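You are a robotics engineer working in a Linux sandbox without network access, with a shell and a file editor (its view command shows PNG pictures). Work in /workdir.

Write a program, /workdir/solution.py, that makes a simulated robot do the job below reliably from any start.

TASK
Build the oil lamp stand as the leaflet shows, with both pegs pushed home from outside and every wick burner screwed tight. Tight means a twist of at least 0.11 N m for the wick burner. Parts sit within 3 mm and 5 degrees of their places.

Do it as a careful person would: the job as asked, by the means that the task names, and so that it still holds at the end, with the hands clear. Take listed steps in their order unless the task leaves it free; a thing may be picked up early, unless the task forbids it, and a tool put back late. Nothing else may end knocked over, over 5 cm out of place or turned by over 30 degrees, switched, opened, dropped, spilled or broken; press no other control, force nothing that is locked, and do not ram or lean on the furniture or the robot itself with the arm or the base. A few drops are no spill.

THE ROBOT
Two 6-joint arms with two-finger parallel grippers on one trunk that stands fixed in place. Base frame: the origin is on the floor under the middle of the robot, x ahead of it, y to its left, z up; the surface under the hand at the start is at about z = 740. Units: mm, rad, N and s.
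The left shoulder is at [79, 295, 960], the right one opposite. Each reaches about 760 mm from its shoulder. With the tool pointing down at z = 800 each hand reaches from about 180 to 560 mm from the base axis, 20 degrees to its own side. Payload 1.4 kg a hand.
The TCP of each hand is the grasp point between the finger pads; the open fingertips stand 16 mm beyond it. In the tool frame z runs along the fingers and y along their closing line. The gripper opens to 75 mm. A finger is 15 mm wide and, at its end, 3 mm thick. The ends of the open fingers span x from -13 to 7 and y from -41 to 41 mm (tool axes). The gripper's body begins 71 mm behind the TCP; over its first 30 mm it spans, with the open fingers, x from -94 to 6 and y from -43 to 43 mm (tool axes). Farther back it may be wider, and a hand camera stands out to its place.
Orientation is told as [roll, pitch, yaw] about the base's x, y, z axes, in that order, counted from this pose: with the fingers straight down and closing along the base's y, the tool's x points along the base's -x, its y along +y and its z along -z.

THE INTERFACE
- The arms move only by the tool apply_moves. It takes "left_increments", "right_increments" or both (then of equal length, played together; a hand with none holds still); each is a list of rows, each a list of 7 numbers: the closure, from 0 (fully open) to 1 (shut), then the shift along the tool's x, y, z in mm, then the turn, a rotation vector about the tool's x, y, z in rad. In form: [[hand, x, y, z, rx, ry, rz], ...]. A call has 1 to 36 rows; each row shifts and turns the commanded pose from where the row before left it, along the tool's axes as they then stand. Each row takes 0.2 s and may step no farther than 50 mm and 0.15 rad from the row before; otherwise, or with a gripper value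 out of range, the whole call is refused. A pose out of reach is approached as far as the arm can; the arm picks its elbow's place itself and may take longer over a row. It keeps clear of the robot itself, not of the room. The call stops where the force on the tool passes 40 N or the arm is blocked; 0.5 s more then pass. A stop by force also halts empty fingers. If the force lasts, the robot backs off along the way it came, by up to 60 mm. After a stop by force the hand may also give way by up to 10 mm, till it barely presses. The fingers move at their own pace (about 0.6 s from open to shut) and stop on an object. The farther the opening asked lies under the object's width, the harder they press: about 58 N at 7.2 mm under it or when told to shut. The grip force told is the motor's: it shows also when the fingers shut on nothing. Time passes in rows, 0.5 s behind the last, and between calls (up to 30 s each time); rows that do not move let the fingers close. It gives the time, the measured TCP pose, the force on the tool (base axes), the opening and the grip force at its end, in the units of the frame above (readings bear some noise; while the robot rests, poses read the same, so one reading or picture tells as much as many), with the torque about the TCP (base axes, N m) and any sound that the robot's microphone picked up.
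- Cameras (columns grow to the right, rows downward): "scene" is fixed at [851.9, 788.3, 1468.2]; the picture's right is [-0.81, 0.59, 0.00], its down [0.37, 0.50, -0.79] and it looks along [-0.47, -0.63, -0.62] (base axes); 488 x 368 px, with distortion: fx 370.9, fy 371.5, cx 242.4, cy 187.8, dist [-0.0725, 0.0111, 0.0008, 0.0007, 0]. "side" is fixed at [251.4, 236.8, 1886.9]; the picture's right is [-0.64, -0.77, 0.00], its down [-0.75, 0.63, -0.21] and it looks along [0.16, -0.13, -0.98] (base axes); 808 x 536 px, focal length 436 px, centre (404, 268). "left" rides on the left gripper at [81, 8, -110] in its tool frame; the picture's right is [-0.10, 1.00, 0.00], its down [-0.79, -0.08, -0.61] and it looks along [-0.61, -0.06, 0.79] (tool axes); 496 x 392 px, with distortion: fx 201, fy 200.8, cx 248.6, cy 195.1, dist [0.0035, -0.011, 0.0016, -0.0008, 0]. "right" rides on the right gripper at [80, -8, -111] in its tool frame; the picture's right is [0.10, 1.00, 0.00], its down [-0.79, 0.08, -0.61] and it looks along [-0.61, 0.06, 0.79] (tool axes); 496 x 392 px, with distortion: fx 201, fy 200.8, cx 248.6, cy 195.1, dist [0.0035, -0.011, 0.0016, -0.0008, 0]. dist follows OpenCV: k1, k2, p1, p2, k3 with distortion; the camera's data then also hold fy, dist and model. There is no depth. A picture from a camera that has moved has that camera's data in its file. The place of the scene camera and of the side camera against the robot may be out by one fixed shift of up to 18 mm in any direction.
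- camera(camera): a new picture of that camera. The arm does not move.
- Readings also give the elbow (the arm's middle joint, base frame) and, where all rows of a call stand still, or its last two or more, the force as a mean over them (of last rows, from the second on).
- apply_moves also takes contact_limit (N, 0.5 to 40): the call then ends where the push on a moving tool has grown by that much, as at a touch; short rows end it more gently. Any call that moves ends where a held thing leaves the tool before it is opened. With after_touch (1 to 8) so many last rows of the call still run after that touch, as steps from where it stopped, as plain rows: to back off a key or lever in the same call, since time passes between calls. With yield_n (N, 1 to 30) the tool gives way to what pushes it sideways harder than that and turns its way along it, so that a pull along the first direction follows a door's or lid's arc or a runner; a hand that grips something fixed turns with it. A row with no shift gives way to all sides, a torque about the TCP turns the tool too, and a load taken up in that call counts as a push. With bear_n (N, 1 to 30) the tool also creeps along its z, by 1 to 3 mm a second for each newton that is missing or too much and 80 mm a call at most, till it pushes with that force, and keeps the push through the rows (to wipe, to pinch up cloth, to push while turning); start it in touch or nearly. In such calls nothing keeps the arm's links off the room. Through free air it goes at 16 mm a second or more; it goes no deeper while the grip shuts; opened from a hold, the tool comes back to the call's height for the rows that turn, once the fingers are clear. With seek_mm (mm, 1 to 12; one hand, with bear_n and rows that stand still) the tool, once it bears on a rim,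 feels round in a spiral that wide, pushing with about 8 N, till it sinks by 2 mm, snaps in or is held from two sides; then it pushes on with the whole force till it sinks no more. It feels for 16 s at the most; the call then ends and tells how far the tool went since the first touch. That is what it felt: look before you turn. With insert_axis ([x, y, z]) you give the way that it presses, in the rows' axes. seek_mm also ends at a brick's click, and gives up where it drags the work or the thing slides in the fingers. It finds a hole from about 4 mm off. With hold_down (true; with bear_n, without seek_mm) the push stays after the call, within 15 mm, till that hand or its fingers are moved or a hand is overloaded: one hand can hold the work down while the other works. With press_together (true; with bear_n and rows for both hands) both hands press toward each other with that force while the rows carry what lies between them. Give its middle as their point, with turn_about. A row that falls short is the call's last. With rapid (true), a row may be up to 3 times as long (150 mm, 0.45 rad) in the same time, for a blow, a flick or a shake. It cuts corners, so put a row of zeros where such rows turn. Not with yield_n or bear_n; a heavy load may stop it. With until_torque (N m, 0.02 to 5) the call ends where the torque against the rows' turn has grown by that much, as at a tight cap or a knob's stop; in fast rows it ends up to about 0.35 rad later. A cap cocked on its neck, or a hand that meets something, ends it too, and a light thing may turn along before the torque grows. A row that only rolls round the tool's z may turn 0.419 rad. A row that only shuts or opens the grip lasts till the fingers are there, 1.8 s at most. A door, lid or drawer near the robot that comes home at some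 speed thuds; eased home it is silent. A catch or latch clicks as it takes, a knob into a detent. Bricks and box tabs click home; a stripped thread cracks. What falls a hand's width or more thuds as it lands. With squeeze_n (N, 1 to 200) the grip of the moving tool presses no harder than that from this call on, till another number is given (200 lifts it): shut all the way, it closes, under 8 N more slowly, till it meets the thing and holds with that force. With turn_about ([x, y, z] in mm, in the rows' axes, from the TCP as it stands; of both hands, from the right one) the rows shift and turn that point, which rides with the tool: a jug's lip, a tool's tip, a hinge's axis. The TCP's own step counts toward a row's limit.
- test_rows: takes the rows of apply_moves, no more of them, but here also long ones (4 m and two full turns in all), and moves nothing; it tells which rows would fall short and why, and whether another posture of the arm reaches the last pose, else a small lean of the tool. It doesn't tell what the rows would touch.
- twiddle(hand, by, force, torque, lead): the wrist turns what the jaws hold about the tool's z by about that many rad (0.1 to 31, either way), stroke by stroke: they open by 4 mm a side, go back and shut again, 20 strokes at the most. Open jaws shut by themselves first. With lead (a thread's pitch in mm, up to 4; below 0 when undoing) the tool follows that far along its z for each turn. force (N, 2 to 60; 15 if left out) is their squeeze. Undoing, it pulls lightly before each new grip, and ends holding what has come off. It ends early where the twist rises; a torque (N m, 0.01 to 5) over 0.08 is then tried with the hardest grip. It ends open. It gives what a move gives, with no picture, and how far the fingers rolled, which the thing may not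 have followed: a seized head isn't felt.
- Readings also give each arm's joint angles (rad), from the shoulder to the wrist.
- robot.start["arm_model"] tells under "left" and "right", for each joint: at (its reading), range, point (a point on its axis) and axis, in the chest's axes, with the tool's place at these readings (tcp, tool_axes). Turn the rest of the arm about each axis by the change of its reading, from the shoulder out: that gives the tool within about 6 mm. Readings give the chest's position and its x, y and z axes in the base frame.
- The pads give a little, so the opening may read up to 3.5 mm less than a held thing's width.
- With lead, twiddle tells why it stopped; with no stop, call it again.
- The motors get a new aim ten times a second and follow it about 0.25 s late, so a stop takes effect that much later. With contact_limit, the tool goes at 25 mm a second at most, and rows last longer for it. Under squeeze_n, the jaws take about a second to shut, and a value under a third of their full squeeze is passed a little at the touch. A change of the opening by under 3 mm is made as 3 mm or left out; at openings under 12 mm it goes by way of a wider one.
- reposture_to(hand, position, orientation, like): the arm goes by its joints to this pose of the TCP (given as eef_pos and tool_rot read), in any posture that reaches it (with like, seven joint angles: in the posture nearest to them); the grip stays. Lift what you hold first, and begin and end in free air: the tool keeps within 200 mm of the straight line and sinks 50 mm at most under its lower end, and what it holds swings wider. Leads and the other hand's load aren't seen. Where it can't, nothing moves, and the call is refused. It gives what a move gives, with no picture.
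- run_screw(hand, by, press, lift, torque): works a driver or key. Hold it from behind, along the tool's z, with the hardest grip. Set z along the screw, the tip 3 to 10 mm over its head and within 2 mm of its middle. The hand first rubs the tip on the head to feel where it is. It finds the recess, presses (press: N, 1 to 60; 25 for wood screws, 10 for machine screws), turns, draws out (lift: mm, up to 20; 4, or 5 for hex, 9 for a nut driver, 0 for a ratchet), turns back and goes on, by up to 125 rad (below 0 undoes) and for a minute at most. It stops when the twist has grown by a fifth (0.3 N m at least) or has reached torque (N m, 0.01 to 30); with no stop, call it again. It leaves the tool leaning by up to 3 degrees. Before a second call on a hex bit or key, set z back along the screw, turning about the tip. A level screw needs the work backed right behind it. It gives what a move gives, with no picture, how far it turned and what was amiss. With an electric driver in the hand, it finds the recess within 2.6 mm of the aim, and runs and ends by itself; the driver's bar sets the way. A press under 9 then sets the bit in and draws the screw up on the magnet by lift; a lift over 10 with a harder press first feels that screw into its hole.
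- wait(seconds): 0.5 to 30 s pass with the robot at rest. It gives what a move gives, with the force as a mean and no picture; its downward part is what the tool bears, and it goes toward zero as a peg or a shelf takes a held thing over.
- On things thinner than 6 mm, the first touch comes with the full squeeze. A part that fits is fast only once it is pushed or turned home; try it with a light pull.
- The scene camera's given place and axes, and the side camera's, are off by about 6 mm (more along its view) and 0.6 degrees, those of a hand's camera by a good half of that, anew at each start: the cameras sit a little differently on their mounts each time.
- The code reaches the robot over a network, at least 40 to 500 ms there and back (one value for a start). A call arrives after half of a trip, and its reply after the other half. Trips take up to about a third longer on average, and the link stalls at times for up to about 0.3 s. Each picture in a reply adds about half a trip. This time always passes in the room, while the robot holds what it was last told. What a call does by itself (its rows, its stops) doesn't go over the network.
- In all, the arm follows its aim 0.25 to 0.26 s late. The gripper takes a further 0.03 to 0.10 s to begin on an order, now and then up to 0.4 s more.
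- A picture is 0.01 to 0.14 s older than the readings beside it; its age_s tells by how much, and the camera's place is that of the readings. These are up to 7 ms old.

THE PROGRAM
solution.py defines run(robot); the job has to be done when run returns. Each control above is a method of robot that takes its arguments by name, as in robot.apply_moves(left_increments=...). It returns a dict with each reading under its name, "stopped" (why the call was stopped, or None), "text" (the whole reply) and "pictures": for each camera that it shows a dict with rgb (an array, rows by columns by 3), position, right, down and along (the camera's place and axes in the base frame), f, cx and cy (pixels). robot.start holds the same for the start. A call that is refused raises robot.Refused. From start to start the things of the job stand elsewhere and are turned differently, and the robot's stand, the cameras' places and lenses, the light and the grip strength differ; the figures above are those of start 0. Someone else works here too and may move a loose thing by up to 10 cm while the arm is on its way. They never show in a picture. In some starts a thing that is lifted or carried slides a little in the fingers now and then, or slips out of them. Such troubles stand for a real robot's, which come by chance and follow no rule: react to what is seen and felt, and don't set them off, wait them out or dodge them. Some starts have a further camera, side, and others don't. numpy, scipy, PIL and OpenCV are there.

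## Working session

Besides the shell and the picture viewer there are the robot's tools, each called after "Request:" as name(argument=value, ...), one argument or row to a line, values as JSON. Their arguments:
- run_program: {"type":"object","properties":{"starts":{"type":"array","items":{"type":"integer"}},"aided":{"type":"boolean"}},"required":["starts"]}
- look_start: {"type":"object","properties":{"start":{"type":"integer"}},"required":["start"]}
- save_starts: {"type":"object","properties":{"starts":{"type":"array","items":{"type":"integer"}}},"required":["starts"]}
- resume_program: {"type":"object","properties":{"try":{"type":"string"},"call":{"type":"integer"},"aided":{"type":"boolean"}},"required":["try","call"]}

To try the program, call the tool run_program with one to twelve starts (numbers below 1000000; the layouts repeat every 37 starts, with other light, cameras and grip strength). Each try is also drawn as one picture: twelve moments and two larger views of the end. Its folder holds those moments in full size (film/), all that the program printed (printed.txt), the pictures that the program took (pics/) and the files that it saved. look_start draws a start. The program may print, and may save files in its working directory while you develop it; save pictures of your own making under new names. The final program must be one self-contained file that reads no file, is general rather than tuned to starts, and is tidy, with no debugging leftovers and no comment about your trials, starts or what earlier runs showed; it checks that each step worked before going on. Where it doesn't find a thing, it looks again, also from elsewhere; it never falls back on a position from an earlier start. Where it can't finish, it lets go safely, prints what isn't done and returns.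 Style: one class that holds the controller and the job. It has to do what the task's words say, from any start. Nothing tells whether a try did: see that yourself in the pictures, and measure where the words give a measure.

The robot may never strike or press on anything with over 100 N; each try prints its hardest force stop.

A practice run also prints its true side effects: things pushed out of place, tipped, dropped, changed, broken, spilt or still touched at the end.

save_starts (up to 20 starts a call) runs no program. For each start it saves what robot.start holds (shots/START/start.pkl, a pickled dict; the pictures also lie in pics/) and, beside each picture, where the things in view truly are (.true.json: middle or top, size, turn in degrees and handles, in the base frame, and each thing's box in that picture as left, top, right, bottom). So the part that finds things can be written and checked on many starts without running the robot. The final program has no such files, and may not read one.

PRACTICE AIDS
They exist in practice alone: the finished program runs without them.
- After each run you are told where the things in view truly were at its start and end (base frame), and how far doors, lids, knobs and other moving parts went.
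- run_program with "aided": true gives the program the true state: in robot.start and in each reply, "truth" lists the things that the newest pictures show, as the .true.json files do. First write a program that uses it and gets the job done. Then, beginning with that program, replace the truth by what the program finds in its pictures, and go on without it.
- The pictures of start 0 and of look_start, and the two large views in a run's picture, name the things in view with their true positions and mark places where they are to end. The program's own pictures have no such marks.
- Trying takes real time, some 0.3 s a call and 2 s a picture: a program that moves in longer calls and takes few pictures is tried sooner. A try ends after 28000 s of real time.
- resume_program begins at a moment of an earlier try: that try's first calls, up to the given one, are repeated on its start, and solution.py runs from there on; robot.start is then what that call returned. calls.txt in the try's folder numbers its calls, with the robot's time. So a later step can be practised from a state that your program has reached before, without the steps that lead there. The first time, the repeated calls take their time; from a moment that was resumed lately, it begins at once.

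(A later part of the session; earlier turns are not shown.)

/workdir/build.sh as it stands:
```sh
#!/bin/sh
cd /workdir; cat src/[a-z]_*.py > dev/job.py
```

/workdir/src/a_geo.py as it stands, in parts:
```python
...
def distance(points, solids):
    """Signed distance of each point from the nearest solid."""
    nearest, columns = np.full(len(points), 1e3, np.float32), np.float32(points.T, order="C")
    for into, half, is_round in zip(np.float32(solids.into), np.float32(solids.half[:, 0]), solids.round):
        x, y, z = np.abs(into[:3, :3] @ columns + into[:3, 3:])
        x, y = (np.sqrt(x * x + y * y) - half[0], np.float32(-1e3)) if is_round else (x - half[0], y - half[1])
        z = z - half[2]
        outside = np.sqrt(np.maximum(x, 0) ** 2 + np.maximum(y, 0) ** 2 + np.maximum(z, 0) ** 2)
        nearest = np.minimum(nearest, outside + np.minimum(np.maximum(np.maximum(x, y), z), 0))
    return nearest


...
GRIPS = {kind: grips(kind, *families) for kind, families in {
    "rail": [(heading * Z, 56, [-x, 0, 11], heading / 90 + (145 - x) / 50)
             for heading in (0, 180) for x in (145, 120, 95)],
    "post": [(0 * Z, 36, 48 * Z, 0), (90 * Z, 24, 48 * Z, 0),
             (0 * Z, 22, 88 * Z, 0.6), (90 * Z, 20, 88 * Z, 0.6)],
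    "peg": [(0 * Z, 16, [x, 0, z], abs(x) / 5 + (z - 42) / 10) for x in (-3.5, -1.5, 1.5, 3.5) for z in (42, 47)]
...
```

```bash
cd /workdir; cat src/e_grip.py
```

```text
    # ------------------------------------------------------------ finding the parts

    def survey(self):
        """Looks over the whole table, and maps the parts and whatever else stands there."""
        views = []

        def keep(view):
            view.cloth, view.joints = np.uint8(likeness(view, "cloth") > 0.5), view.arm.joints
            view.image = view.light = view.chroma = view.maps = None
            views.append(view)

        for arm in self.arms:
            keep(self.look(arm, self.reading["pictures"][arm.name]))
        for arm in self.arms:
            for x, y, heading, tilt in LOOKOUTS:
                self.travel(arm, aimed([x, y * arm.side, 972], heading * arm.side, tilt))
                keep(self.look(arm))
        for view in self.hunt():
            keep(view)
        for view in views:
            view.frame = self.frames(view.arm, view.joints)[1] @ view.arm.camera.frame
        top, heights = carve(views, self.bodies() + TRUNK)
        self.table_top = ndimage.distance_transform_edt(np.pad(top, 1))[1:-1, 1:-1] * CELL
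        self.note_clutter(heights)

    def peek(self, point, nearest=170):
        """Looks at a point from one of the places that a hand can get to."""
        options, count = [], 400
        for arm in self.arms:
            swing = np.arctan2(*(point - shoulder(arm.side))[1::-1])
            tools = aimed(point, swing + self.random.uniform(-1.2, 1.2, count), self.random.uniform(0, 0.7, count))
            ranges = self.random.uniform(nearest, 450, count)
            rays = unit(self.random.uniform([-0.55, -0.6, 1], [-0.1, 0.6, 1], (count, 3)))
            tools = tools @ shift(-ranges[:, None] * rays - arm.mount[:3, 3])
            joints = self.reach(arm, tools, spare=0.08)
            able = np.flatnonzero(np.isfinite(joints[:, 0]))
            for index in able[self.clearance(arm, joints[able], OPENING, self.obstacles(arm)) > 35]:
                eye = apply(tools[index], arm.mount[None, :3, 3])[0]
                screened = hidden((point + 60 * unit(eye - point))[None], eye, solids_of(self.bodies()))[0]
                cost = ranges[index] + self.random.uniform(0, 150) + 200 * screened + 40 * arm.parked
                options.append((cost + 300 * (np.linalg.norm(eye - self.where(arm.camera)[:3, 3]) < 90),
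                                arm, tools[index]))
        if not options:
            return None
        _, arm, tool = min(options, key=lambda each: each[0])
        self.travel(arm, tool, OPENING)
        return self.look(arm)

    def hunt(self):
        """Takes more views, of the likeliest places first, while parts are missing."""
        for _ in range(12):
            if not self.missing():
                return
            places = [self.where(thing)[:3, 3] for thing in self.things if len(thing.eyes) < 2]
            if places:
                place = places[self.random.integers(len(places))]
            elif self.hints:
                place = self.hints.pop()
            else:
                place = self.random.uniform([200, -600, TABLE], [750, 650, TABLE])
            view = self.peek(np.r_[place[:2], TABLE + 20], nearest=250)
            if view:
                yield view

    # ------------------------------------------------------------ choosing moves

    def seats(self):
        return [seat for step in self.steps for seat in step]

    def seat_pose(self, seat, height=0.0):
        """Where a part belongs, or so much before that on its way in."""
        if seat.on is None:
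            return self.where(seat.thing)
        under = self.where(seat.on.thing) if seat.on.thing else self.seat_pose(seat.on)
        return under @ seat.frame @ shift(height * Z)

    def planned(self, steps):
        return [(SHAPES[seat.kind], self.seat_pose(seat)) for step in steps for seat in step if not seat.thing]

    def loose(self, *kinds):
        return [thing for kind in kinds or GRIPS.keys() - {"rail"} for thing in self.sure(kind) if not thing.seat]

    def strain(self, joints):
        """A cost for postures near the ends of the joints' travel."""
        spare = np.minimum(joints - LOWEST, HIGHEST - joints).min(-1)
        return 0.12 / spare + 2 * ramp(joints[..., 2], 1.0, 0.4) ** 2 + 0.3 * joints[..., 5] ** 2

    def rate(self, arm, kind, frame, bodies, slack, way_in=22 * Z):
        """The cost of each grip, under each symmetry, on a part at a pose among other bodies."""
        choices = GRIPS[kind]
        tools = frame @ SYMMETRIES[kind] @ np.array([grip.frame for grip in choices])[:, None]
        widths = np.array([grip.width for grip in choices])[:, None]
        costs = np.full(tools.shape[:2], np.inf)
        joints = self.reach(arm, np.stack([tools, tools @ shift(-18 * Z), tools @ shift(-STANDOFF * Z),
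                                           shift(way_in) @ tools]))
        able = np.isfinite(joints[..., 0]).all(0) & (tools[..., 2, 2] < 0.1)
        others = solids_of(bodies + TRUNK)
        for width in np.unique(widths[able.any(1)]):
            chosen, wide = able & (widths == width), min(width + 2 * slack, OPENING)
            room = np.full(chosen.shape, 99.0)
            for stage, gap in ((0, wide), (0, width), (1, wide), (2, wide), (3, width)):
                room[chosen] = np.minimum(room[chosen], self.clearance(arm, joints[stage][chosen], gap, others))
                chosen &= room > 1.5
            costs[chosen] = 4 / room[chosen] + self.strain(joints[0][chosen])
        lean = np.arctan2(-tools[..., 2, 0], -tools[..., 2, 2])
        return (costs + 2 * (lean - 0.2) ** 2 + 3 * tools[..., 2, 1] ** 2
                + np.array([grip.cost for grip in choices])[:, None])

    def station(self, kind, frame, bodies, slack, way_in=22 * Z, thing=None, seat=None):
        """A pose at which a part is taken or left, with the costs of all grips of both arms."""
        costs = np.array([self.rate(arm, kind, frame, bodies, slack, way_in) for arm in self.arms])
        return Record(kind=kind, frame=frame, thing=thing, seat=seat, costs=costs, best=costs.min(2))

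    def start_of(self, thing, bodies):
        return self.station(thing.kind, self.where(thing), bodies, SLACK, thing=thing)

    def stops_for(self, thing):
        """Free places on the table where a part can be left, in the rests that may help."""
        bodies = self.bodies(thing) + self.planned(self.steps)
        grid = np.mgrid[250:500:15, -540:541:15, TABLE + 15:TABLE + 16].reshape(3, -1).T
        solids = solids_of(bodies + TRUNK)
        room = np.min([distance(grid, solids), sample(self.clutter, grid), sample(self.table_top, grid) + 10], 0)
        awkward = np.linalg.norm(np.abs(grid[:, :2]) - [350, 170], axis=1) / 8
        families = RESTS[thing.kind][thing.kind == "peg":1 if self.upright(thing) and thing.kind != "peg" else None]
        stops = []
        for _ in range(8):
            best = np.argmax(np.minimum(room, 110) - awkward)
            for frame in shift(grid[best] - 15 * Z) @ np.concatenate([family[::2] for family in families]):
                skin = apply(frame, thing.shape.skin)
                if min(distance(skin, solids).min(), sample(self.clutter, skin).min(),
                       sample(self.table_top, skin).min() - 10) > 12:
                    stops.append(self.station(thing.kind, frame, bodies, SLACK))
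                    stops[-1].best += (110 - min(room[best], 110)) / 30
            room = np.minimum(room, np.linalg.norm(grid - grid[best], axis=1) - 60)
        return stops

    def find_way(self, things, seats, ignored=()):
        """The first move of the cheapest way from a part to a seat or, with no seats, aside."""
        def link(one, two):
            return (one.best + two.best).min() if one.kind == two.kind else np.inf

        starts = [self.start_of(thing, self.bodies(thing, *ignored)) for thing in things]
        ends = [self.station(seat.kind, self.seat_pose(seat, seat.short),
                             self.bodies(*ignored, *(thing for thing in things if thing.parent)), 5,
                             (seat.rim + 8) * self.seat_pose(seat)[:3, 2], seat=seat) for seat in seats]
        direct = np.array([[link(start, end) for end in ends] for start in starts])
        pairs = sorted(zip(*linear_sum_assignment(np.minimum(direct, 25))), key=lambda pair: direct[pair])
        if pairs and direct[pairs[0]] < 14:
            return self.move_between(starts[pairs[0][0]], ends[pairs[0][1]])
        for start in sorted(starts, key=lambda each: each.best.min()):
            if np.isinf(start.best.min()):
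                break
            stops = self.stops_for(start.thing)
            nodes = [start, *stops, *ends]
            graph = np.array([[np.inf if one.seat else link(one, two) + 6 for two in nodes] for one in nodes])
            costs, before = csgraph.dijkstra(graph, indices=0, return_predecessors=True)
            costs[:len(nodes) - len(ends) if ends else 1] = np.inf
            if np.isfinite(costs.min()):
                first = costs.argmin()
                while before[first]:
                    first = before[first]
                return self.move_between(start, nodes[first])
        return None

    def move_between(self, start, end):
        arm, index = np.unravel_index((start.best + end.best).argmin(), start.best.shape)
        taken, left = (SYMMETRIES[start.kind][each.costs[arm, index].argmin()] for each in (start, end))
        grip = GRIPS[start.kind][index]
        return Record(arm=self.arms[arm], thing=start.thing, end=end, width=grip.width,
                      turn=taken @ inverse(left), grip=left @ grip.frame)

    def in_the_way(self, things, arm, tools, gap):
        """Those of some things that the arm would touch with its tool at these poses."""
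        centres, radii = self.balls(arm, self.reach(arm, tools, spare=0.0), gap)
        return [thing for thing in things if np.nanmin(distance(
            centres.reshape(-1, 3), solids_of([(thing.shape, self.where(thing))])).reshape(-1, len(radii)) - radii) < 2]

    def next_move(self, things, seats):
        """A move that brings one of these parts on, if need be by clearing a neighbour away."""
        move = self.find_way(things, seats)
        if move:
            return move
        movable = [thing for thing in self.loose() if thing not in things
                   and np.isfinite(self.start_of(thing, self.bodies(thing)).best.min())]
        move = self.find_way(things, seats, movable)
        if move:
            tools = np.array([self.where(move.thing) @ move.turn, move.end.frame]) @ move.grip
            tools = np.concatenate([tools, tools @ shift(-18 * Z), tools @ shift(-STANDOFF * Z), shift(22 * Z) @ tools])
            return self.clearing(self.in_the_way(movable, move.arm, tools, move.width + 2 * SLACK + 2))
        raise Setback("no grip reaches the %s" % things[0].kind)

    def clearing(self, things):
        move = self.find_way(things, []) if things else None
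        if not move:
            raise Setback("there is no room to work")
        return move

    # ------------------------------------------------------------ taking and carrying

    def sight(self, arm, thing, doubt):
        """Takes a picture in which a thing has to be found, if need be a little out of place."""
        view = self.look(arm)
        return thing in self.things and (self.found(thing) or self.measure(view, thing, doubt))

    def in_tool_axes(self, arm, covariance, thing):
        """A covariance about the point of pinch in the tool's axes, as one of a thing's pose."""
        tool = self.where(arm.tool)
        change = lever(self.where(thing)[:3, 3] - apply(tool, PINCH[None])[0]) @ twice(tool[:3, :3])
        return change @ covariance @ change.T

    def approach(self, arm, thing, grip, gap, alone=True):
        """Brings the open fingers round a part, and makes sure on the way that it is still there."""
        def at(back):
            return self.where(thing) @ grip @ shift(-back * Z)

        def check(needed):
            if not self.sight(arm, thing, self.sliding(thing, 5, 0.1)):
                if thing in self.things and (needed or self.amiss(thing) and thing.seen.colour < 0.2):
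                    self.lose(thing)
                if thing not in self.things:
                    raise Setback("the %s is not where it was" % thing.kind)

        far = self.reach(arm, between(at(STANDOFF), at(120)))
        if np.isfinite(far).all() and self.clearance(arm, far, gap, self.obstacles(arm)).min() > 5:
            self.travel(arm, at(120), gap, alone)
            check(needed=False)
            self.glide(arm, at(STANDOFF), pace=25)
        else:
            self.travel(arm, at(STANDOFF), gap, alone)
        check(needed=True)
        self.settle(arm, at(STANDOFF), 4, shift(PINCH), tries=1)
        self.glide(arm, at(12))
        self.look(arm)
        if thing not in self.things:
            raise Setback("the %s is not where it was" % thing.kind)
        self.settle(arm, at(0), 1.5, shift(PINCH), tries=3)
        if np.linalg.norm(self.miss(arm, at(0), shift(PINCH))[:3]) > 5:
            raise Setback("the hand does not get to the %s" % thing.kind)

    def shut_on(self, arms, thing, widths):
        self.fingers(arms, 0, squeeze_n=SQUEEZE[thing.kind])
        if not all(-5 < self.gap(arm) - width < 3 for arm, width in zip(arms, widths)):
            self.loosen(thing, self.sliding(thing, 4, 0.1))
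            raise Setback("the fingers missed the %s" % thing.kind)

    def pick(self, move):
        arm, thing = move.arm, move.thing
        thing.frame = thing.frame @ move.turn
        self.approach(arm, thing, move.grip, min(move.width + 2 * SLACK, OPENING))
        self.shut_on([arm], thing, [move.width])
        arm.origin, arm.width = self.where(thing), self.gap(arm)
        self.hold(arm, thing, move.grip)
        self.look(arm)
        self.glide(arm, shift(22 * Z) @ self.where(arm.tool))
        self.check_load(arm)

    def hold(self, arm, thing, grip):
        """Notes that the fingers have shut on a thing, and so have centred and squared it."""
        self.attach(thing, arm.tool)
        self.loosen(thing, self.in_tool_axes(arm, spread([0.7, 3, 0.3], [0.04, 0.006, 0.06]), thing))
        arm.load = thing
        sight = unit(self.where(thing)[:3, 3] - self.where(arm.camera)[:3, 3])
        bias = spread(0.15, 0.006)
        bias[:3, :3] += 2.0 ** 2 * np.outer(sight, sight)
        self.assume(arm.image, thing, np.eye(4), bias)
        offset = difference(shift(PINCH), thing.frame @ grip @ shift(PINCH))
        slopes = np.zeros((6, len(self.covariance)))
        slopes[:, thing.at] = lever(PINCH - thing.frame[:3, 3])
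        information = np.diag([0, 1 / 0.4 ** 2, 0, 1 / 0.01 ** 2, 0, 1 / 0.01 ** 2])
        self.update(slopes, information, information @ offset)

    def holds(self, arm):
        return self.gap(arm) > arm.width - 6

    def check_load(self, arm):
        """Looks how the carried thing now sits between the fingers."""
        thing = arm.load
        if not self.holds(arm):
            raise Setback("the %s slipped out" % thing.kind)
        self.loosen(thing, self.in_tool_axes(arm, spread([0.3, 0.05, 0.3], [0.002, 0.006, 0.002]), thing))
        doubt = self.in_tool_axes(arm, spread([4, 0.3, 4], [0.01, 0.15, 0.01]), thing)
        if not self.sight(arm, thing, doubt) and self.amiss(thing) and not self.sight(arm, thing, 4 * doubt):
            raise Setback("the %s is not seen in the hand" % thing.kind)

    def carrying(self, arm, frame):
        """The tool pose that brings the carried thing to a pose."""
        return frame @ inverse(arm.load.frame)

    def align(self, arm, target, tolerance, rounds):
        """Brings the carried thing to a pose that a function gives, by sight."""
        for _ in range(rounds):
            self.check_load(arm)
            if self.settle(arm, self.carrying(arm, target()), tolerance, arm.load.frame) == 0:
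                return

    def release(self, arm, parent):
        """Lets go of the carried thing and draws the hand back."""
        thing, arm.load = arm.load, None
        self.attach(thing, parent)
        self.loosen(thing, spread(1, np.array([1, 1, thing.kind not in ROUND]) * 0.02))
        self.fingers([arm], self.gap(arm) + 11)
        self.relax(arm)
        self.glide(arm, self.where(arm.tool) @ shift(-STANDOFF * Z))
        if not self.sight(arm, thing, spread(3, 0.06)):
            if thing in self.things:
                self.lose(thing)
            raise Setback("the %s did not stay where it was left" % thing.kind)

    def set_down(self, arm, frame):
        """Leaves the carried part on the table."""
        self.travel(arm, self.carrying(arm, shift(22 * Z) @ frame))
        self.align(arm, lambda: shift(6 * Z) @ frame, 1.5, rounds=2)
        self.glide(arm, self.carrying(arm, shift(-2 * Z) @ frame), pace=5, learn=False)
        self.release(arm, None)
```

```bash
cd /workdir; cat src/f_job.py
```

```text
    # ------------------------------------------------------------ putting parts into their seats

    def offset(self, thing, seat):
        """How a part is shifted and turned from its seat, in the seat's axes."""
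        step = difference(inverse(self.seat_pose(seat)) @ self.where(thing), np.eye(4))
        if thing.kind in ROUND:
            step[3:] = np.cross(Z, (inverse(self.seat_pose(seat)) @ self.where(thing))[:3, 2])
        return step

    def in_place(self, thing, seat, short=0.0):
        step = self.offset(thing, seat)
        step[2] -= np.clip(step[2], 0, short)
        return np.linalg.norm(step[:3]) < 2.6 and np.linalg.norm(step[3:]) < np.radians(4.3)

    def sink(self, arm, seat, height):
        """Moves the carried part along its way in, with no regard to where it is sideways."""
        way = (height - self.offset(arm.load, seat)[2]) * self.seat_pose(seat)[:3, 2]
        self.glide(arm, shift(way) @ self.where(arm.tool), pace=6, learn=False)

    def feel_round(self, arm, seat, depth):
        """Slides the carried part over the rim of its seat in a spiral, till it drops in."""
        touch = self.offset(arm.load, seat)[2]
        for inner in (1.0, 2.5, 4.0):
            angles, radii = np.linspace(0, 6 * np.pi, 33), np.linspace(inner, inner + 1.5, 33)
            points = np.column_stack([radii * np.cos(angles), radii * np.sin(angles), np.full(33, touch - 3.5)])
            way = self.through(arm, self.carrying(arm, self.seat_pose(seat) @ shift(points)))
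            self.send([(arm, self.with_lead(arm, way[1:]))])
            if self.offset(arm.load, seat)[2] < touch - min(depth, 2):
                return

    def enter(self, arm, seat):
        """Brings the carried part into the mouth of its seat, by sight and by touch."""
        thing, depth = arm.load, min((seat.rim - seat.short) / 2, 3)
        for attempt in range(9):
            aside = shift(np.r_[self.random.normal(0, 0.25 * (attempt > 1) * np.sqrt(attempt), 2), 0])
            self.align(arm, lambda: self.seat_pose(seat, seat.rim + 4) @ aside, 0.8, rounds=3)
            self.glide(arm, self.carrying(arm, self.seat_pose(seat, seat.rim - 6) @ aside), pace=5, learn=False)
            if attempt % 2 and seat.kind != "burner" and self.offset(thing, seat)[2] > seat.rim - depth:
                self.feel_round(arm, seat, depth)
            self.loosen(seat.on.thing, spread([0.3, 0.3, 0.05], 0.002))
            self.check_load(arm)
            if self.offset(thing, seat)[2] < seat.rim - depth:
                return
            self.sink(arm, seat, seat.rim + 4)
        raise Setback("the %s does not find its seat" % seat.kind)

    def insert(self, arm, seat):
        thing = arm.load
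        over = seat.rim + (34 if seat.kind == "chimney" else 18)
        for height in (over, over - 10):
            tool = self.carrying(arm, self.seat_pose(seat, height))
            if np.isfinite(self.reach(arm, tool)).all():
                break
        self.travel(arm, tool)
        self.enter(arm, seat)
        for force in (0, 6, 11):
            if force:
                self.press([(arm, -force * self.seat_pose(seat)[:3, 2], self.where(thing)[:3, 3])])
            self.sink(arm, seat, seat.short - 3)
            if self.offset(thing, seat)[2] < seat.short + (6 if seat.kind == "peg" else 1.2):
                break
        self.release(arm, seat.on.thing)
        self.confirm(thing, seat)

    def confirm(self, thing, seat):
        """Counts a part as seated, if it is seen in its seat."""
        short = {"peg": 22, "burner": 7}.get(seat.kind, 0)
        for _ in range(2):
            if self.in_place(thing, seat, short):
                seat.thing, thing.seat, seat.done = thing, seat, not short
                return
            self.loosen(thing, spread(1, 0.02))
            self.peek(self.where(thing)[:3, 3] + 20 * Z)
        raise Setback("the %s does not sit right" % thing.kind)

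    def carry_out(self, move):
        self.pick(move)
        if move.end.seat:
            self.insert(move.arm, move.end.seat)
        else:
            self.set_down(move.arm, move.end.frame)

    # ------------------------------------------------------------ the rail, in both hands

    def rail_grips(self, rail, seat, bodies):
        """For each arm, the best grip on its own end of the rail; None if one has none."""
        chosen = []
        for arm in self.arms:
            end = int(self.where(rail)[1, 0] * arm.side > 0)
            costs = (self.rate(arm, "rail", self.where(rail), bodies, 8)
                     + self.rate(arm, "rail", self.seat_pose(seat), bodies, 8, (seat.rim + 14) * Z))[:, end]
            if np.isinf(costs.min()):
                return None
            grip = GRIPS["rail"][costs.argmin()]
            chosen.append(Record(arm=arm, frame=SYMMETRIES["rail"][end] @ grip.frame, width=grip.width))
        return chosen

    def pinches(self):
        return np.array([apply(self.where(arm.tool), PINCH[None])[0] for arm in self.arms])

    def move_rail(self, rail, *frames, pace=12.0):
        """Takes the rail through some poses with both hands, and looks where it got to."""
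        start, before = self.where(rail), self.pinches()
        way = np.concatenate([between(*leg) for leg in zip((start, *frames), frames)])
        try:
            self.follow([(arm, self.through(arm, way @ inverse(start) @ self.where(arm.tool)))
                         for arm in self.arms], pace, learn=False)
        finally:
            after = self.pinches()
            turn = np.cross(unit(before[0] - before[1]), unit(after[0] - after[1]))
            rail.frame = shift(after.mean(0)) @ spin(turn) @ shift(-before.mean(0)) @ rail.frame
            size = min(0.3 + np.abs(after - before).max() / 30, 2.5)
            self.loosen(rail, spread(size, np.array([1, 4, 1]) * size / 200))
        if not all(map(self.holds, self.arms)):
            raise Setback("the rail slipped out")
        if not any([self.sight(arm, rail, spread(4, 0.04)) for arm in self.arms]):
            raise Setback("the rail is not seen in the hands")

    def rail_ends(self, rail, seat):
        """How far the rail's two holes are from their places."""
        holes = np.array([-X, X]) * POST_AT
        return apply(inverse(self.seat_pose(seat)) @ self.where(rail), holes) - holes

    def thread_rail(self, rail, seat):
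        """Brings the rail's holes over both tenons."""
        for attempt in range(8):
            aside = shift(np.r_[self.random.normal(0, 0.25 * np.sqrt(attempt), 2), 0])
            for _ in range(4):
                self.move_rail(rail, self.seat_pose(seat, seat.rim + 3) @ aside)
                if np.abs(self.rail_ends(rail, seat) - aside[:3, 3])[:, :2].max() < 0.7:
                    break
            self.move_rail(rail, self.seat_pose(seat, seat.rim - 6) @ aside, pace=5)
            if self.rail_ends(rail, seat)[:, 2].max() < seat.rim - 3:
                return
        raise Setback("the rail does not find the tenons")

    def let_rail_go(self):
        self.fingers(self.arms, min(max(arm.width for arm in self.arms) + 14, OPENING))
        for arm in self.arms:
            self.relax(arm)
        for arm in self.arms:
            self.glide(arm, self.where(arm.tool) @ shift(-STANDOFF * Z))

    def fit_rail(self, rail, seat):
        if self.where(rail)[:3, 0] @ self.seat_pose(seat)[:3, 0] < 0:
            rail.frame = rail.frame @ SYMMETRIES["rail"][1]
        holds = (self.rail_grips(rail, seat, self.bodies(rail))
                 or self.rail_grips(rail, seat, self.bodies(rail, *self.loose())))
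        if not holds:
            raise Setback("no grips reach the rail")
        origin, over = self.where(rail), self.seat_pose(seat, seat.rim + 14)
        raised = shift((over[2, 3] - origin[2, 3]) * Z) @ origin
        way = np.concatenate([[origin], between(origin, raised), between(raised, over), [self.seat_pose(seat)]])
        blocking = [thing for hold in holds for thing in self.in_the_way(self.loose(), hold.arm, np.concatenate(
            [way @ hold.frame, way[[0, -1]] @ hold.frame @ shift(-STANDOFF * Z)]), hold.width + 16)]
        blocking += [thing for thing in self.loose() if distance(
            apply(way[4:], rail.shape.skin).reshape(-1, 3), solids_of([(thing.shape, self.where(thing))])).min() < 8]
        if blocking:
            self.carry_out(self.clearing(blocking[:1]))
            return
        for hold in holds:
            self.approach(hold.arm, rail, hold.frame, min(hold.width + 16, OPENING), alone=hold is holds[0])
        self.shut_on(self.arms, rail, [hold.width for hold in holds])
        for arm in self.arms:
            arm.width = self.gap(arm)
        origin = self.where(rail)
        try:
            self.move_rail(rail, shift(20 * Z) @ origin)
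            self.move_rail(rail, raised, over, pace=20)
            self.thread_rail(rail, seat)
            for height in (20, 5, -3):
                self.move_rail(rail, self.seat_pose(seat, height), pace=8)
        except Setback:
            with contextlib.suppress(Setback):
                lifted = shift((over[2, 3] - self.where(rail)[2, 3]) * Z) @ self.where(rail)
                away = np.linalg.norm((self.where(rail) - origin)[:2, 3]) > 20
                self.move_rail(rail, *[lifted, raised] * int(away), origin)
            self.let_rail_go()
            self.lose(rail)
            raise
        self.attach(rail, seat.on.thing)
        self.loosen(rail, spread(1, 0.003))
        self.let_rail_go()
        for arm in self.arms:
            self.sight(arm, rail, spread(3, 0.02))
        self.confirm(rail, seat)

    # ------------------------------------------------------------ pegs and burners

    def push_pegs(self, seats):
        """Pushes both pegs home at once, so that each hand holds the stand against the other."""
        seats = sorted(seats, key=lambda seat: -self.seat_pose(seat)[1, 3])
        pushers = []
        for arm, seat in zip(self.arms, seats):
            out = self.seat_pose(seat)[:3, 2]
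            costs = self.rate(arm, "push", self.seat_pose(seat), self.bodies(seat.thing), 1, 28 * out)
            if np.isinf(costs.min()):
                raise Setback("no fingertip reaches the end of a peg")
            index, turn = np.unravel_index(costs.argmin(), costs.shape)
            frame = SYMMETRIES["push"][turn] @ GRIPS["push"][index].frame
            self.travel(arm, self.where(seat.thing) @ shift(12 * Z) @ frame, 0, alone=not pushers)
            for away in (4, 0):
                self.look(arm)
                self.glide(arm, self.seat_pose(seat, self.offset(seat.thing, seat)[2] + away) @ frame, pace=6)
                self.settle(arm, self.seat_pose(seat, self.offset(seat.thing, seat)[2] + away) @ frame, 1.5, tries=2)
            pushers.append(Record(arm=arm, seat=seat, out=out, frame=frame))
        for force in (4, 4, 7, 7, 11, 15, 19):
            self.press([(each.arm, -force * each.out, self.where(each.arm.tool)[:3, 3] + 12 * self.where(each.arm.tool)[:3, 2])
                        for each in pushers])
            left = [self.miss(each.arm, self.seat_pose(each.seat) @ each.frame)[:3] @ -each.out for each in pushers]
            if min(left) < -7 or (force >= 11 and sum(left) < 2):
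                break
        self.loosen(self.steps[0][0].thing, spread([1, 3, 0], [0, 0, 0.005]))
        for each, height in zip(pushers, left):
            peg = each.seat.thing
            height = np.clip(height + np.mean(left) - height, 0, self.offset(peg, each.seat)[2])
            self.assume(peg, peg.parent, each.seat.frame @ shift(height * Z), spread(0.4, 0.015))
            self.loosen(peg, np.pad(np.outer(each.out, each.out) * 3 ** 2, (0, 3)))
            self.relax(each.arm)
            self.glide(each.arm, shift(15 * each.out) @ self.where(each.arm.tool) @ shift(-25 * Z))
        for each in pushers:
            peg = each.seat.thing
            for _ in range(3):
                self.peek(self.where(peg)[:3, 3] + 40 * each.out, nearest=140)
                if self.found(peg):
                    each.seat.done = abs(self.offset(peg, each.seat)[2]) < 1.8
                    break
        if not all(seat.done for seat in seats):
            raise Setback("a peg is not home yet")

    def screwing_grip(self, burner):
        """The arm, the grip and the two headings between which a burner is best turned."""
        options, frame = [], shift(self.seat_pose(burner.seat)[:3, 3])
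        for arm in self.arms:
            costs = np.maximum(*(self.rate(arm, "burner", shift(height * Z) @ frame, self.bodies(burner), 6)
                                 for height in (0, burner.seat.short)))
            for count in range(2, 10):
                spans = np.mean([np.roll(costs, -step, 1) for step in range(count + 1)], 0) + 24 / count
                index, first = np.unravel_index(spans.argmin(), spans.shape)
                options.append((spans.min(), arm, GRIPS["burner"][index], first * np.pi / 12, count * np.pi / 12))
        cost, arm, grip, low, span = min(options, key=lambda each: each[0])
        if np.isinf(cost):
            raise Setback("no grip can turn a burner")
        return arm, grip, low + span, low

    def stroke(self, arm, tools, force, point):
        """Turns the gripped burner while bearing down, which keeps its lamp still. Gives the twist."""
        tools = tools[np.r_[0, 0, 0, :len(tools), -1, -1, -1]]
        way = self.through(arm, tools)[1:]
        aims = self.with_lead(arm, way)
        for index, (joints, tool) in enumerate(zip(way, tools)):
            push = -force * min((index + 1) / 3, 1) * Z
            turns = jacobian(arm.side, self.true_joints(arm, joints))
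            aims[index] += np.r_[push, np.cross(point - tool[:3, 3], push)] @ turns / STIFFNESS
        if not self.send([(arm, aims)]):
            raise Setback("the arm met something")
        arm.lag = way[-1] - arm.joints
        twist = self.reading[arm.name + "_ft_torque"][2]
        self.send([(arm, np.linspace(arm.aim, arm.joints + arm.lead.mean(0), 4)[1:])])
        return twist

    def screw(self, seat):
        burner, lamp = seat.thing, seat.on.thing
        arm, grip, high, low = self.screwing_grip(burner)

        def at(heading):
            centre = self.seat_pose(seat, self.offset(burner, seat)[2])[:3, 3]
            return shift(centre) @ spin(np.asarray(heading)[..., None] * Z) @ grip.frame

        self.travel(arm, at(high) @ shift(-STANDOFF * Z), grip.width + 12)
        self.sight(arm, burner, spread(2, 0.02))
        self.settle(arm, at(high) @ shift(-STANDOFF * Z), 3, tries=1)
        self.glide(arm, at(high))
        headings, turned, at_stop = np.linspace(high, low, int((high - low) / 0.11) + 2), 0.0, 0
        while turned < 45:
            self.sight(arm, burner, spread([0.5, 0.5, 2], 0.02))
            self.settle(arm, at(high), 1.0, shift(PINCH), tries=3)
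            height = self.offset(burner, seat)[2]
            force = 11 if turned < 1.5 else 18 if height > 0.5 else min(22 + 4 * at_stop, 32)
            self.fingers([arm], 0, squeeze_n=50)
            if not -5 < self.gap(arm) - grip.width < 3:
                raise Setback("the fingers missed a burner")
            twist = self.stroke(arm, at(headings), force, self.where(burner)[:3, 3])
            self.fingers([arm], grip.width + 12)
            turned, at_stop = turned + high - low, at_stop + (height <= 0.5)
            self.note_stroke(arm, height, force, twist)
            sunk = np.clip((high - low) * PITCH / (2 * np.pi), 0, max(height, 0))
            burner.frame = shift(-sunk * Z) @ burner.frame
            self.loosen(burner, spread([0.1, 0.1, 0.5], [0.003, 0.003, 0]))
            self.loosen(lamp, spread([0.4, 0.4, 0.05], [0.004, 0.004, 0]))
            if at_stop >= 2 and twist > 0.2:
                seat.done = True
                break
            self.follow([(arm, self.through(arm, at(headings[::-1])))], 30)
        self.glide(arm, self.where(arm.tool) @ shift(-STANDOFF * Z))
        if not seat.done:
            raise Setback("a burner does not get tight")

    def note_stroke(self, *values):
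        pass

    # ------------------------------------------------------------ the job

    def shut_in(self):
        """The parts that could no longer be taken by the time that their step comes."""
        return [thing for index, step in enumerate(self.steps) if index > 2
                for thing in self.loose(*{seat.kind for seat in step})
                if self.start_of(thing, self.bodies(*self.loose(), *self.sure("rail"))
                                 + self.planned(self.steps[:index + 1])).best.min() > 10]

    def advance(self, step):
        """Does the next thing that a step of the leaflet needs."""
        kinds = {seat.kind for seat in step if not seat.thing}
        things, placed = self.loose(*kinds) if kinds else [], [seat for seat in step if seat.thing and not seat.done]
        if placed and placed[0].kind == "burner":
            self.screw(placed[0])
        elif not kinds:
            self.push_pegs(step)
        elif not things:
            raise Setback("the %s is not found" % min(kinds))
        elif kinds == {"base"}:
            step[0].thing, things[0].seat, step[0].done = things[0], step[0], True
        elif kinds == {"rail"}:
            self.fit_rail(things[0], step[0])
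        else:
            early = self.shut_in() if kinds == {"post"} and not any(seat.thing for seat in step) else []
            self.carry_out(self.next_move(early, []) if early else
                           self.next_move(things, [seat for seat in step if not seat.thing]))

    def let_go(self, arm):
        """Frees a hand after a setback; what it still holds goes back to where it came from."""
        if arm.load and not self.holds(arm):
            self.lose(arm.load)
            arm.load = None
        self.relax(arm)
        if arm.load:
            with contextlib.suppress(Setback):
                self.glide(arm, shift(25 * Z) @ self.where(arm.tool))
            self.set_down(arm, arm.origin)
        elif not arm.parked:
            if self.reading[arm.name + "_finger_force"] > 3:
                self.fingers([arm], self.gap(arm) + 12)
            with contextlib.suppress(Setback):
                self.glide(arm, self.where(arm.tool) @ shift(-STANDOFF * Z))

    def recover(self):
        for arm in self.arms:
            self.let_go(arm)
        for _ in self.hunt():
            pass
        self.note_clutter(self.heights)

    def build(self):
        self.survey()
        for step in self.steps:
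            setbacks = 0
            for _ in range(30):
                try:
                    if any(arm.load for arm in self.arms) or self.upset:
                        self.upset = False
                        self.recover()
                    if all(seat.done for seat in step):
                        break
                    self.advance(step)
                except (Setback, self.robot.Refused) as setback:
                    print("Setback:", setback)
                    setbacks, self.upset = setbacks + 1, True
                    if setbacks > 7:
                        return
            else:
                return

    def finish(self):
        """Leaves the hands empty and clear, and tells what is not done."""
        for arm in self.arms:
            with contextlib.suppress(Setback, self.robot.Refused):
                if self.upset:
                    self.let_go(arm)
                self.park(arm)
        undone = [seat.kind for seat in self.seats() if not seat.done]
        print("Not done: " + ", ".join(undone) if undone else "The lamp stand is built.")


def run(robot):
    job = LampStand(robot)
    job.build()
    job.finish()
```

```bash
cd /workdir; cat dev/dbg.py; cat dev/s1.py dev/s2.py dev/s2.sh; ls dev; cat solution.py
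```

```text
import sys,pickle,time;sys.path[:0]=['/workdir/dev','/workdir']
from job import *
import job
from mont import mont
np.set_printoptions(precision=2,suppress=True,linewidth=200)
def kind_of(n):
    for k in('base','rail','post','peg','chimney','finial','burner','green','yellow'):
        if k in n: return k
def true_frame(t):
    k=kind_of(t['name']);R=spin(np.radians(t['yaw'])*Z);c=np.array(t['centre'],float)
    if t['tilt']>45: R=R@spin(Y*np.pi/2*(-1 if k=='peg' else 1));return shift(c-R[:3,2]*t['size'][2]/2)@R
    return shift([c[0],c[1],t['foot_top_z'][0]])@R
def overlay(j,view,scale=2,flip=True,label=''):
    im=cv2.resize(view.image[:,:,::-1].clip(0,255).astype(np.uint8),None,fx=scale,fy=scale,interpolation=cv2.INTER_CUBIC)
    for t in j.things:
        s=edge_samples(view,t.shape,j.where(t),j.blockers(t));col=(0,255,0) if t.seen and t.seen.good else (0,0,255)
        for u in s.pixels: cv2.circle(im,tuple(((u+.5)*scale-.5).round().astype(int)),1 if scale>2 else 0,col,-1)
    c,_=cv2.findContours(cv2.resize(view.covered,None,fx=scale,fy=scale,interpolation=cv2.INTER_NEAREST),cv2.RETR_LIST,cv2.CHAIN_APPROX_NONE);cv2.drawContours(im,c,-1,(255,128,0),1)
    if flip: im=im[::-1,::-1].copy()
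    cv2.putText(im,label,(4,16),0,.55,(0,255,255),1);return im

def truth_of(s):
    import json
    T=json.load(open(f'/workdir/shots/{s%37}/pics/000_scene.true.json'))['things'];out=[];n=0
    for t in T:
        F=true_frame(t);k=kind_of(t['name'])
        if k=='peg':
            n+=1
            if n==2: F=F@shift(52*Z)@spin(np.pi*X)
        out.append((k,F))
    return out
class Tap:
    """logs all calls"""
    def __init__(s,r): s.r=r;s.start=r.start;s.Refused=r.Refused;s.log=[];s.n=0
    def __getattr__(s,name):
        def f(**k):
            o=getattr(s.r,name)(**k);s.n+=1
            c={q:v for q,v in o.items() if q!='pictures'};c['pictures']={n:{q:v for q,v in p.items() if q!='rgb'} for n,p in o.get('pictures',{}).items()}
            s.log=s.log[-20:]+[(name,k,c)]
            with open('log.pkl','ab') as f: pickle.dump((name,k,c),f)
            return o
        return f
def seed_truth(j,s):
    for k,T in truth_of(s): j.new_thing(k,T,spread([1,1,.1],[.001,.001,.012]))
def startno():
    import os;return int(os.getcwd().split('start')[-1].split('_')[0])
def F(x,n=1): return np.round(np.array(x,float),n).tolist()
def shot(j,v,name,scale=2): cv2.imwrite(name+'.png',overlay(j,v,scale,label=name))
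def warmup(j):
    for a in j.arms:
        v=j.snap(a,j.robot.start['pictures'][a.name]);j.calibrate_camera(v);j.track(v)
    for a in j.arms:
        for p,h,t in(((300,380,980),10,15),((330,200,960),-25,20),((400,330,960),-50,10),((300,400,1000),10,15)):
            j.travel(a,aimed(np.array(p)*[1,a.side,1],np.radians(h)*a.side,np.radians(t)));j.look(a)
def save(j,name):
    r=j.robot;pickle.dump(({k:v for k,v in vars(j).items() if k!='robot'}),open(f'ck_{name}.pkl','wb'));print('CK',name,'call',r.n+getattr(j,'n0',0),'t',j.reading['clock'])
def restore(robot,path,cls=None):
    j=(cls or LampStand).__new__((cls or LampStand));j.__dict__.update(pickle.load(open(path,'rb')));j.robot=Tap(robot)
    for a in j.arms:
        if not hasattr(a,'image'): a.image=j.new_node(spread(0,0),parent=None,frame=np.eye(4))
    for t in j.things: t.shape=SHAPES[t.kind]
    return j
def sd(j,a,b): 
    _,J=j.relative(a,b);return F(np.sqrt(np.diag(J@j.covariance@J.T))*[1,1,1,1e3,1e3,1e3],2)
def D(a,b): return F(difference(a,b)*[1,1,1,57.3,57.3,57.3])
def txt(o): return ' | '.join(l for l in o['text'].split('\n') if not l.startswith(('left_','right_','chest','clock')))[:300]

def kinds(j,k): return [t for t in j.things if t.kind==k]
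def park(j,a): j.travel(a,aimed([280,420*a.side,1000],.2*a.side,.25))
def tap_insert(j,a,seat,depth,name,tries=4,seek=True):
    th=a.load;at=lambda h:seat()@shift(h*Z);rel=lambda:F((inverse(seat())@j.where(th))[:3,3])+D(j.where(th),seat())[3:]
    j.travel(a,j.carrying(a,at(depth+20)));j.check_load(a)
    for k in range(tries):
        j.align(a,lambda:at(depth+2.5),.5);r0=rel()
        if k==0: shot(j,j.look(a),name+'_h')
        j.glide(a,j.carrying(a,at(depth-4)),5,learn=False);print(name,'tap',r0,rel())
        if rel()[2]<depth-2.2: return rel
        if k<tries-1: j.glide(a,j.carrying(a,at(depth+2.5)))
    if seek:
        o=j.take(j.robot.apply_moves(**{a.name+'_increments':[[1,0,0,0,0,0,0]]*3},bear_n=10,seek_mm=3,insert_axis=(-seat()[:3,2]@j.where(a.tool)[:3,:3]).tolist()));print(txt(o)[50:],rel());j.relax(a)
    return rel

def feel(j,a,seat,rim,name):
    th=a.load;at=lambda h:seat()@shift(h*Z);rel=lambda:F((inverse(seat())@j.where(th))[:3,3])+D(j.where(th),seat())[3:]
    j.travel(a,j.carrying(a,at(rim+20)));j.check_load(a);j.align(a,lambda:at(rim+4),.9,2);r0=rel();shot(j,j.look(a),name+'_h')
    j.glide(a,j.carrying(a,at(rim-6)),5,learn=False);print(name,'tap',r0,rel());touch=rel()[2]
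    if touch<rim-3: return rel
    for r0,r1 in((1,2.5),(2.5,4),(4,5.5),(5.5,7)):
        ang=np.linspace(0,6*np.pi,33);r=np.linspace(r0,r1,33);pts=np.c_[r*np.cos(ang),r*np.sin(ang),np.full(33,touch-3.5)]
        j.send([(a,j.with_lead(a,j.through(a,j.carrying(a,seat()@shift(pts)))[1:]))]);print(' spiral',r1,rel())
        if rel()[2]<touch-2: break
    return rel
def sink(j,a,seat,h,pace=6):
    j.glide(a,shift(seat()[:3,2]*(h-(inverse(seat())@j.where(a.load))[2,3]))@j.where(a.tool),pace,learn=False)

def load_log(run):
    import glob,os
    d=glob.glob(f'/workdir/runs/{run}*')[0];L=[]
    with open(d+'/log.pkl','rb') as f:
        while True:
            try: L.append(pickle.load(f))
            except EOFError: break
    P=sorted(glob.glob(d+'/pics/*.png'),key=lambda p:int(os.path.basename(p).split('_')[0]))
    return d,L,P
def rgb(p): return cv2.imread(p)[:,:,::-1].copy()
from dbg import *
def survey_views(run):
    d,L,P=load_log(run);st=pickle.load(open(d+'/start.pkl','rb'));j=LampStand(Record(start=st))
    def gen():
        for a in j.arms:
            v=j.snap(a,st['pictures'][a.name]);j.calibrate_camera(v);yield v
        Q=[p for p in P if not p.split('/')[-1].startswith('000')]
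        for n,k,o in L:
            if n!='camera': j.take(o);continue
            pic=dict(o['pictures'][k['camera']],rgb=rgb(Q.pop(0)));yield j.snap(j.arms[k['camera']=='right'],pic)
    return j,gen()
PAL={'walnut':(30,60,160),'beech':(255,0,255),'yellow':(0,255,255),'green':(0,255,0),'glass':(255,255,255)}
def colmap(v):
    M=np.stack([likeness(v,c)*(.6 if c=='glass' else 1) for c in PAL]);im=np.array(list(PAL.values()),np.uint8)[M.argmax(0)]*(M.max(0)>.35)[...,None];im[v.covered>0]=(60,60,60);return im.astype(np.uint8)
if __name__=='__main__':
    ims=[]
    for r,i in eval(sys.argv[1]):
        j,g=survey_views(f'025_start{r}')
        for n,v in enumerate(g):
            if n==i: ims+=[v.image[::-1,::-1,::-1].astype(np.uint8),colmap(v)[::-1,::-1]];break
    mont(ims,'/workdir/v/a.png',4,1)
from s1 import *
def report(j,s):
    T=truth_of(s);out=[];used=[]
    for k,f in T:
        c=apply(f,SHAPES[k].solids[:1,:3])[0];C=[(np.linalg.norm(apply(j.where(t),t.shape.solids[:1,:3])[0]-c),i) for i,t in enumerate(j.things) if t.kind==k]
        if C and min(C)[0]<28: used.append((min(C)[1],min(C)[0]))
        else: out.append(f'MISS {k}{F(c[:2],0)}')
    for i,t in enumerate(j.things):
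        w=j.where(t)
        if (i not in dict(used) and t.kind!='burner') or len(t.eyes)<2 or (w[2,2]<.9)!=(t.kind=='peg'): out.append(f'{"" if i in dict(used) else "X"}{t.kind}{F(w[:2,3],0)}u{w[2,2]:.0f}e{len(t.eyes)}')
    return f'err {np.mean([u[1] for u in used]):.0f} missing {j.missing()} '+' '.join(out).replace('.0','')
if __name__=='__main__':
  for r in eval(sys.argv[1]):
    j,g=survey_views(f'025_start{r}');t0=time.time();ims=[];n=[]
    for i,v in enumerate(g):
        j.track(v);j.weed();j.discover(v);n.append(len(j.things))
        if len(sys.argv)>2 and i in eval(sys.argv[2]): ims.append(overlay(j,v,1,label=str(i)))
    print(r,f'{time.time()-t0:.0f}s',n,report(j,r),flush=True)
    if ims: mont(ims,'/workdir/v/a.png',4,1)
export OMP_NUM_THREADS=1; python s2.py "[38,44,48,51,55]" > /tmp/a.txt & python s2.py "[59,63,65,70,73]"; wait; cat /tmp/a.txt
__pycache__
ba.py
cal.py
cal2.py
col.py
col2.py
dbg.py
f1.py
fit1.py
job.py
kin.py
kp.py
pics.py
s1.py
s2.py
s2.sh
s3.py
s4.py
show.py
t.py
t1.py
t2.py
t3.py
t4.py
t5.py
tri.py
vis0.py
x.py
import sys;sys.path.insert(0,'/workdir/dev')
from dbg import *
LOOK=[((330,520,975),45,10),((520,430,965),0,25),((560,210,965),-15,30),((430,140,970),-35,17),((300,170,975),-50,6),((300,390,985),5,5)]
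def run(robot):
    pickle.dump(robot.start,open('start.pkl','wb'))
    j=LampStand(Tap(robot))
    for a in j.arms:
        v=j.snap(a,robot.start['pictures'][a.name]);j.calibrate_camera(v)
    def go(a,p,h,t):
        q=j.reach(a,aimed(np.array(p)*[1,a.side,1],np.radians(h)*a.side,np.radians(t)))
        j.follow([(a,np.array([a.joints,q]))],35);j.snap(a)
    go(j.arms[1],*LOOK[-1])
    for a in j.arms:
        for l in LOOK: go(a,*l)
```

```bash
cd /workdir; sed -i 's/np.float32(points.T, order="C")/np.ascontiguousarray(points.T, np.float32)/' src/a_geo.py; ./build.sh; cd dev; time python -c "
import job
print({k:len(v) for k,v in job.GRIPS.items()})"; time sh s2.sh
```

```text
{'rail': 140, 'post': 114, 'peg': 324, 'green': 116, 'burner': 72, 'chimney': 108, 'finial': 858, 'yellow': 116, 'push': 13}
59 6s [14, 16, 16, 16, 17, 18, 18, 18, 18, 19, 19, 19, 19, 19, 19] err 2 missing [] MISS finial[193, -456] Xfinial[225, -369]u0e3
63 15s [7, 11, 12, 13, 16, 17, 12, 12, 10, 10, 12, 12, 14, 14, 14] err 12 missing ['post', 'finial', 'green', 'burner', 'peg'] MISS post[707, -99] MISS peg[331, -72] MISS green[700, 250] MISS chimney[377, 341] MISS green[414, -372] MISS finial[679, -212] Xchimney[798, -169]u-0e2 Xpeg[313, -105]u0e1 Xgreen[415, -401]u1e1
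65 7s [13, 15, 16, 17, 18, 18, 18, 18, 18, 18, 18, 18, 19, 19, 19] err 7 missing [] 
70 7s [9, 13, 13, 16, 17, 18, 18, 18, 18, 18, 18, 18, 18, 18, 18] err 6 missing ['finial'] MISS finial[665, 11]
73 8s [10, 12, 14, 14, 14, 16, 16, 16, 16, 19, 19, 19, 19, 19, 19] err 16 missing [] 
38 6s [12, 16, 16, 17, 17, 17, 17, 17, 18, 18, 18, 18, 19, 18, 18] err 4 missing ['chimney'] MISS chimney[196, 408]
44 5s [6, 13, 13, 16, 19, 20, 19, 19, 19, 19, 19, 19, 19, 19, 19] err 12 missing [] 
48 6s [9, 13, 13, 14, 15, 16, 16, 17, 19, 19, 19, 20, 20, 19, 19] err 10 missing [] 
51 6s [8, 14, 14, 16, 16, 16, 16, 17, 18, 18, 19, 20, 18, 19, 19] err 1 missing ['peg'] peg[217, 106]u0e1
55 7s [13, 13, 13, 15, 16, 17, 17, 17, 17, 18, 17, 17, 19, 19, 19] err 3 missing ['chimney'] chimney[528, -270]u1e1
real	0m1.068s
user	0m1.183s
sys	0m0.061s

real	0m43.854s
user	1m13.276s
sys	0m0.472s
```

```bash
cd /workdir/dev; cat s4.py; python s2.py "[63]" "[0,1,2,3,4,5,6,7]"
```

```text
from s2 import *
r=int(sys.argv[1]);j,g=survey_views(f'025_start{r}');ims=[];B=truth_of(r)[0][1]
for i,v in enumerate(g):
    T0=v.frame;j.track(v);j.weed();j.discover(v);b=kinds(j,'base');a=v.arm
    print(i,a.name[0],'cam',D(v.frame,T0),'base',F(j.where(b[0])[:2,3]-B[:2,3],0) if b else '',[f'{x:.2f}' for x in(b[0].seen.support,b[0].seen.weakest)] if b and b[0].seen else '',F(a.offset.value*1e3,0),sum(bool(t.seen and t.seen.good) for t in j.things),'/',sum(bool(t.seen) for t in j.things))
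    if len(sys.argv)>2 and i in eval(sys.argv[2]): ims.append(overlay(j,v,1,label=str(i)))
if ims: mont(ims,'/workdir/v/a.png',4,1)
63 15s [7, 11, 12, 13, 16, 17, 12, 12, 10, 10, 12, 12, 14, 14, 14] err 12 missing ['post', 'finial', 'green', 'burner', 'peg'] MISS post[707, -99] MISS peg[331, -72] MISS green[700, 250] MISS chimney[377, 341] MISS green[414, -372] MISS finial[679, -212] Xchimney[798, -169]u-0e2 Xpeg[313, -105]u0e1 Xgreen[415, -401]u1e1
```

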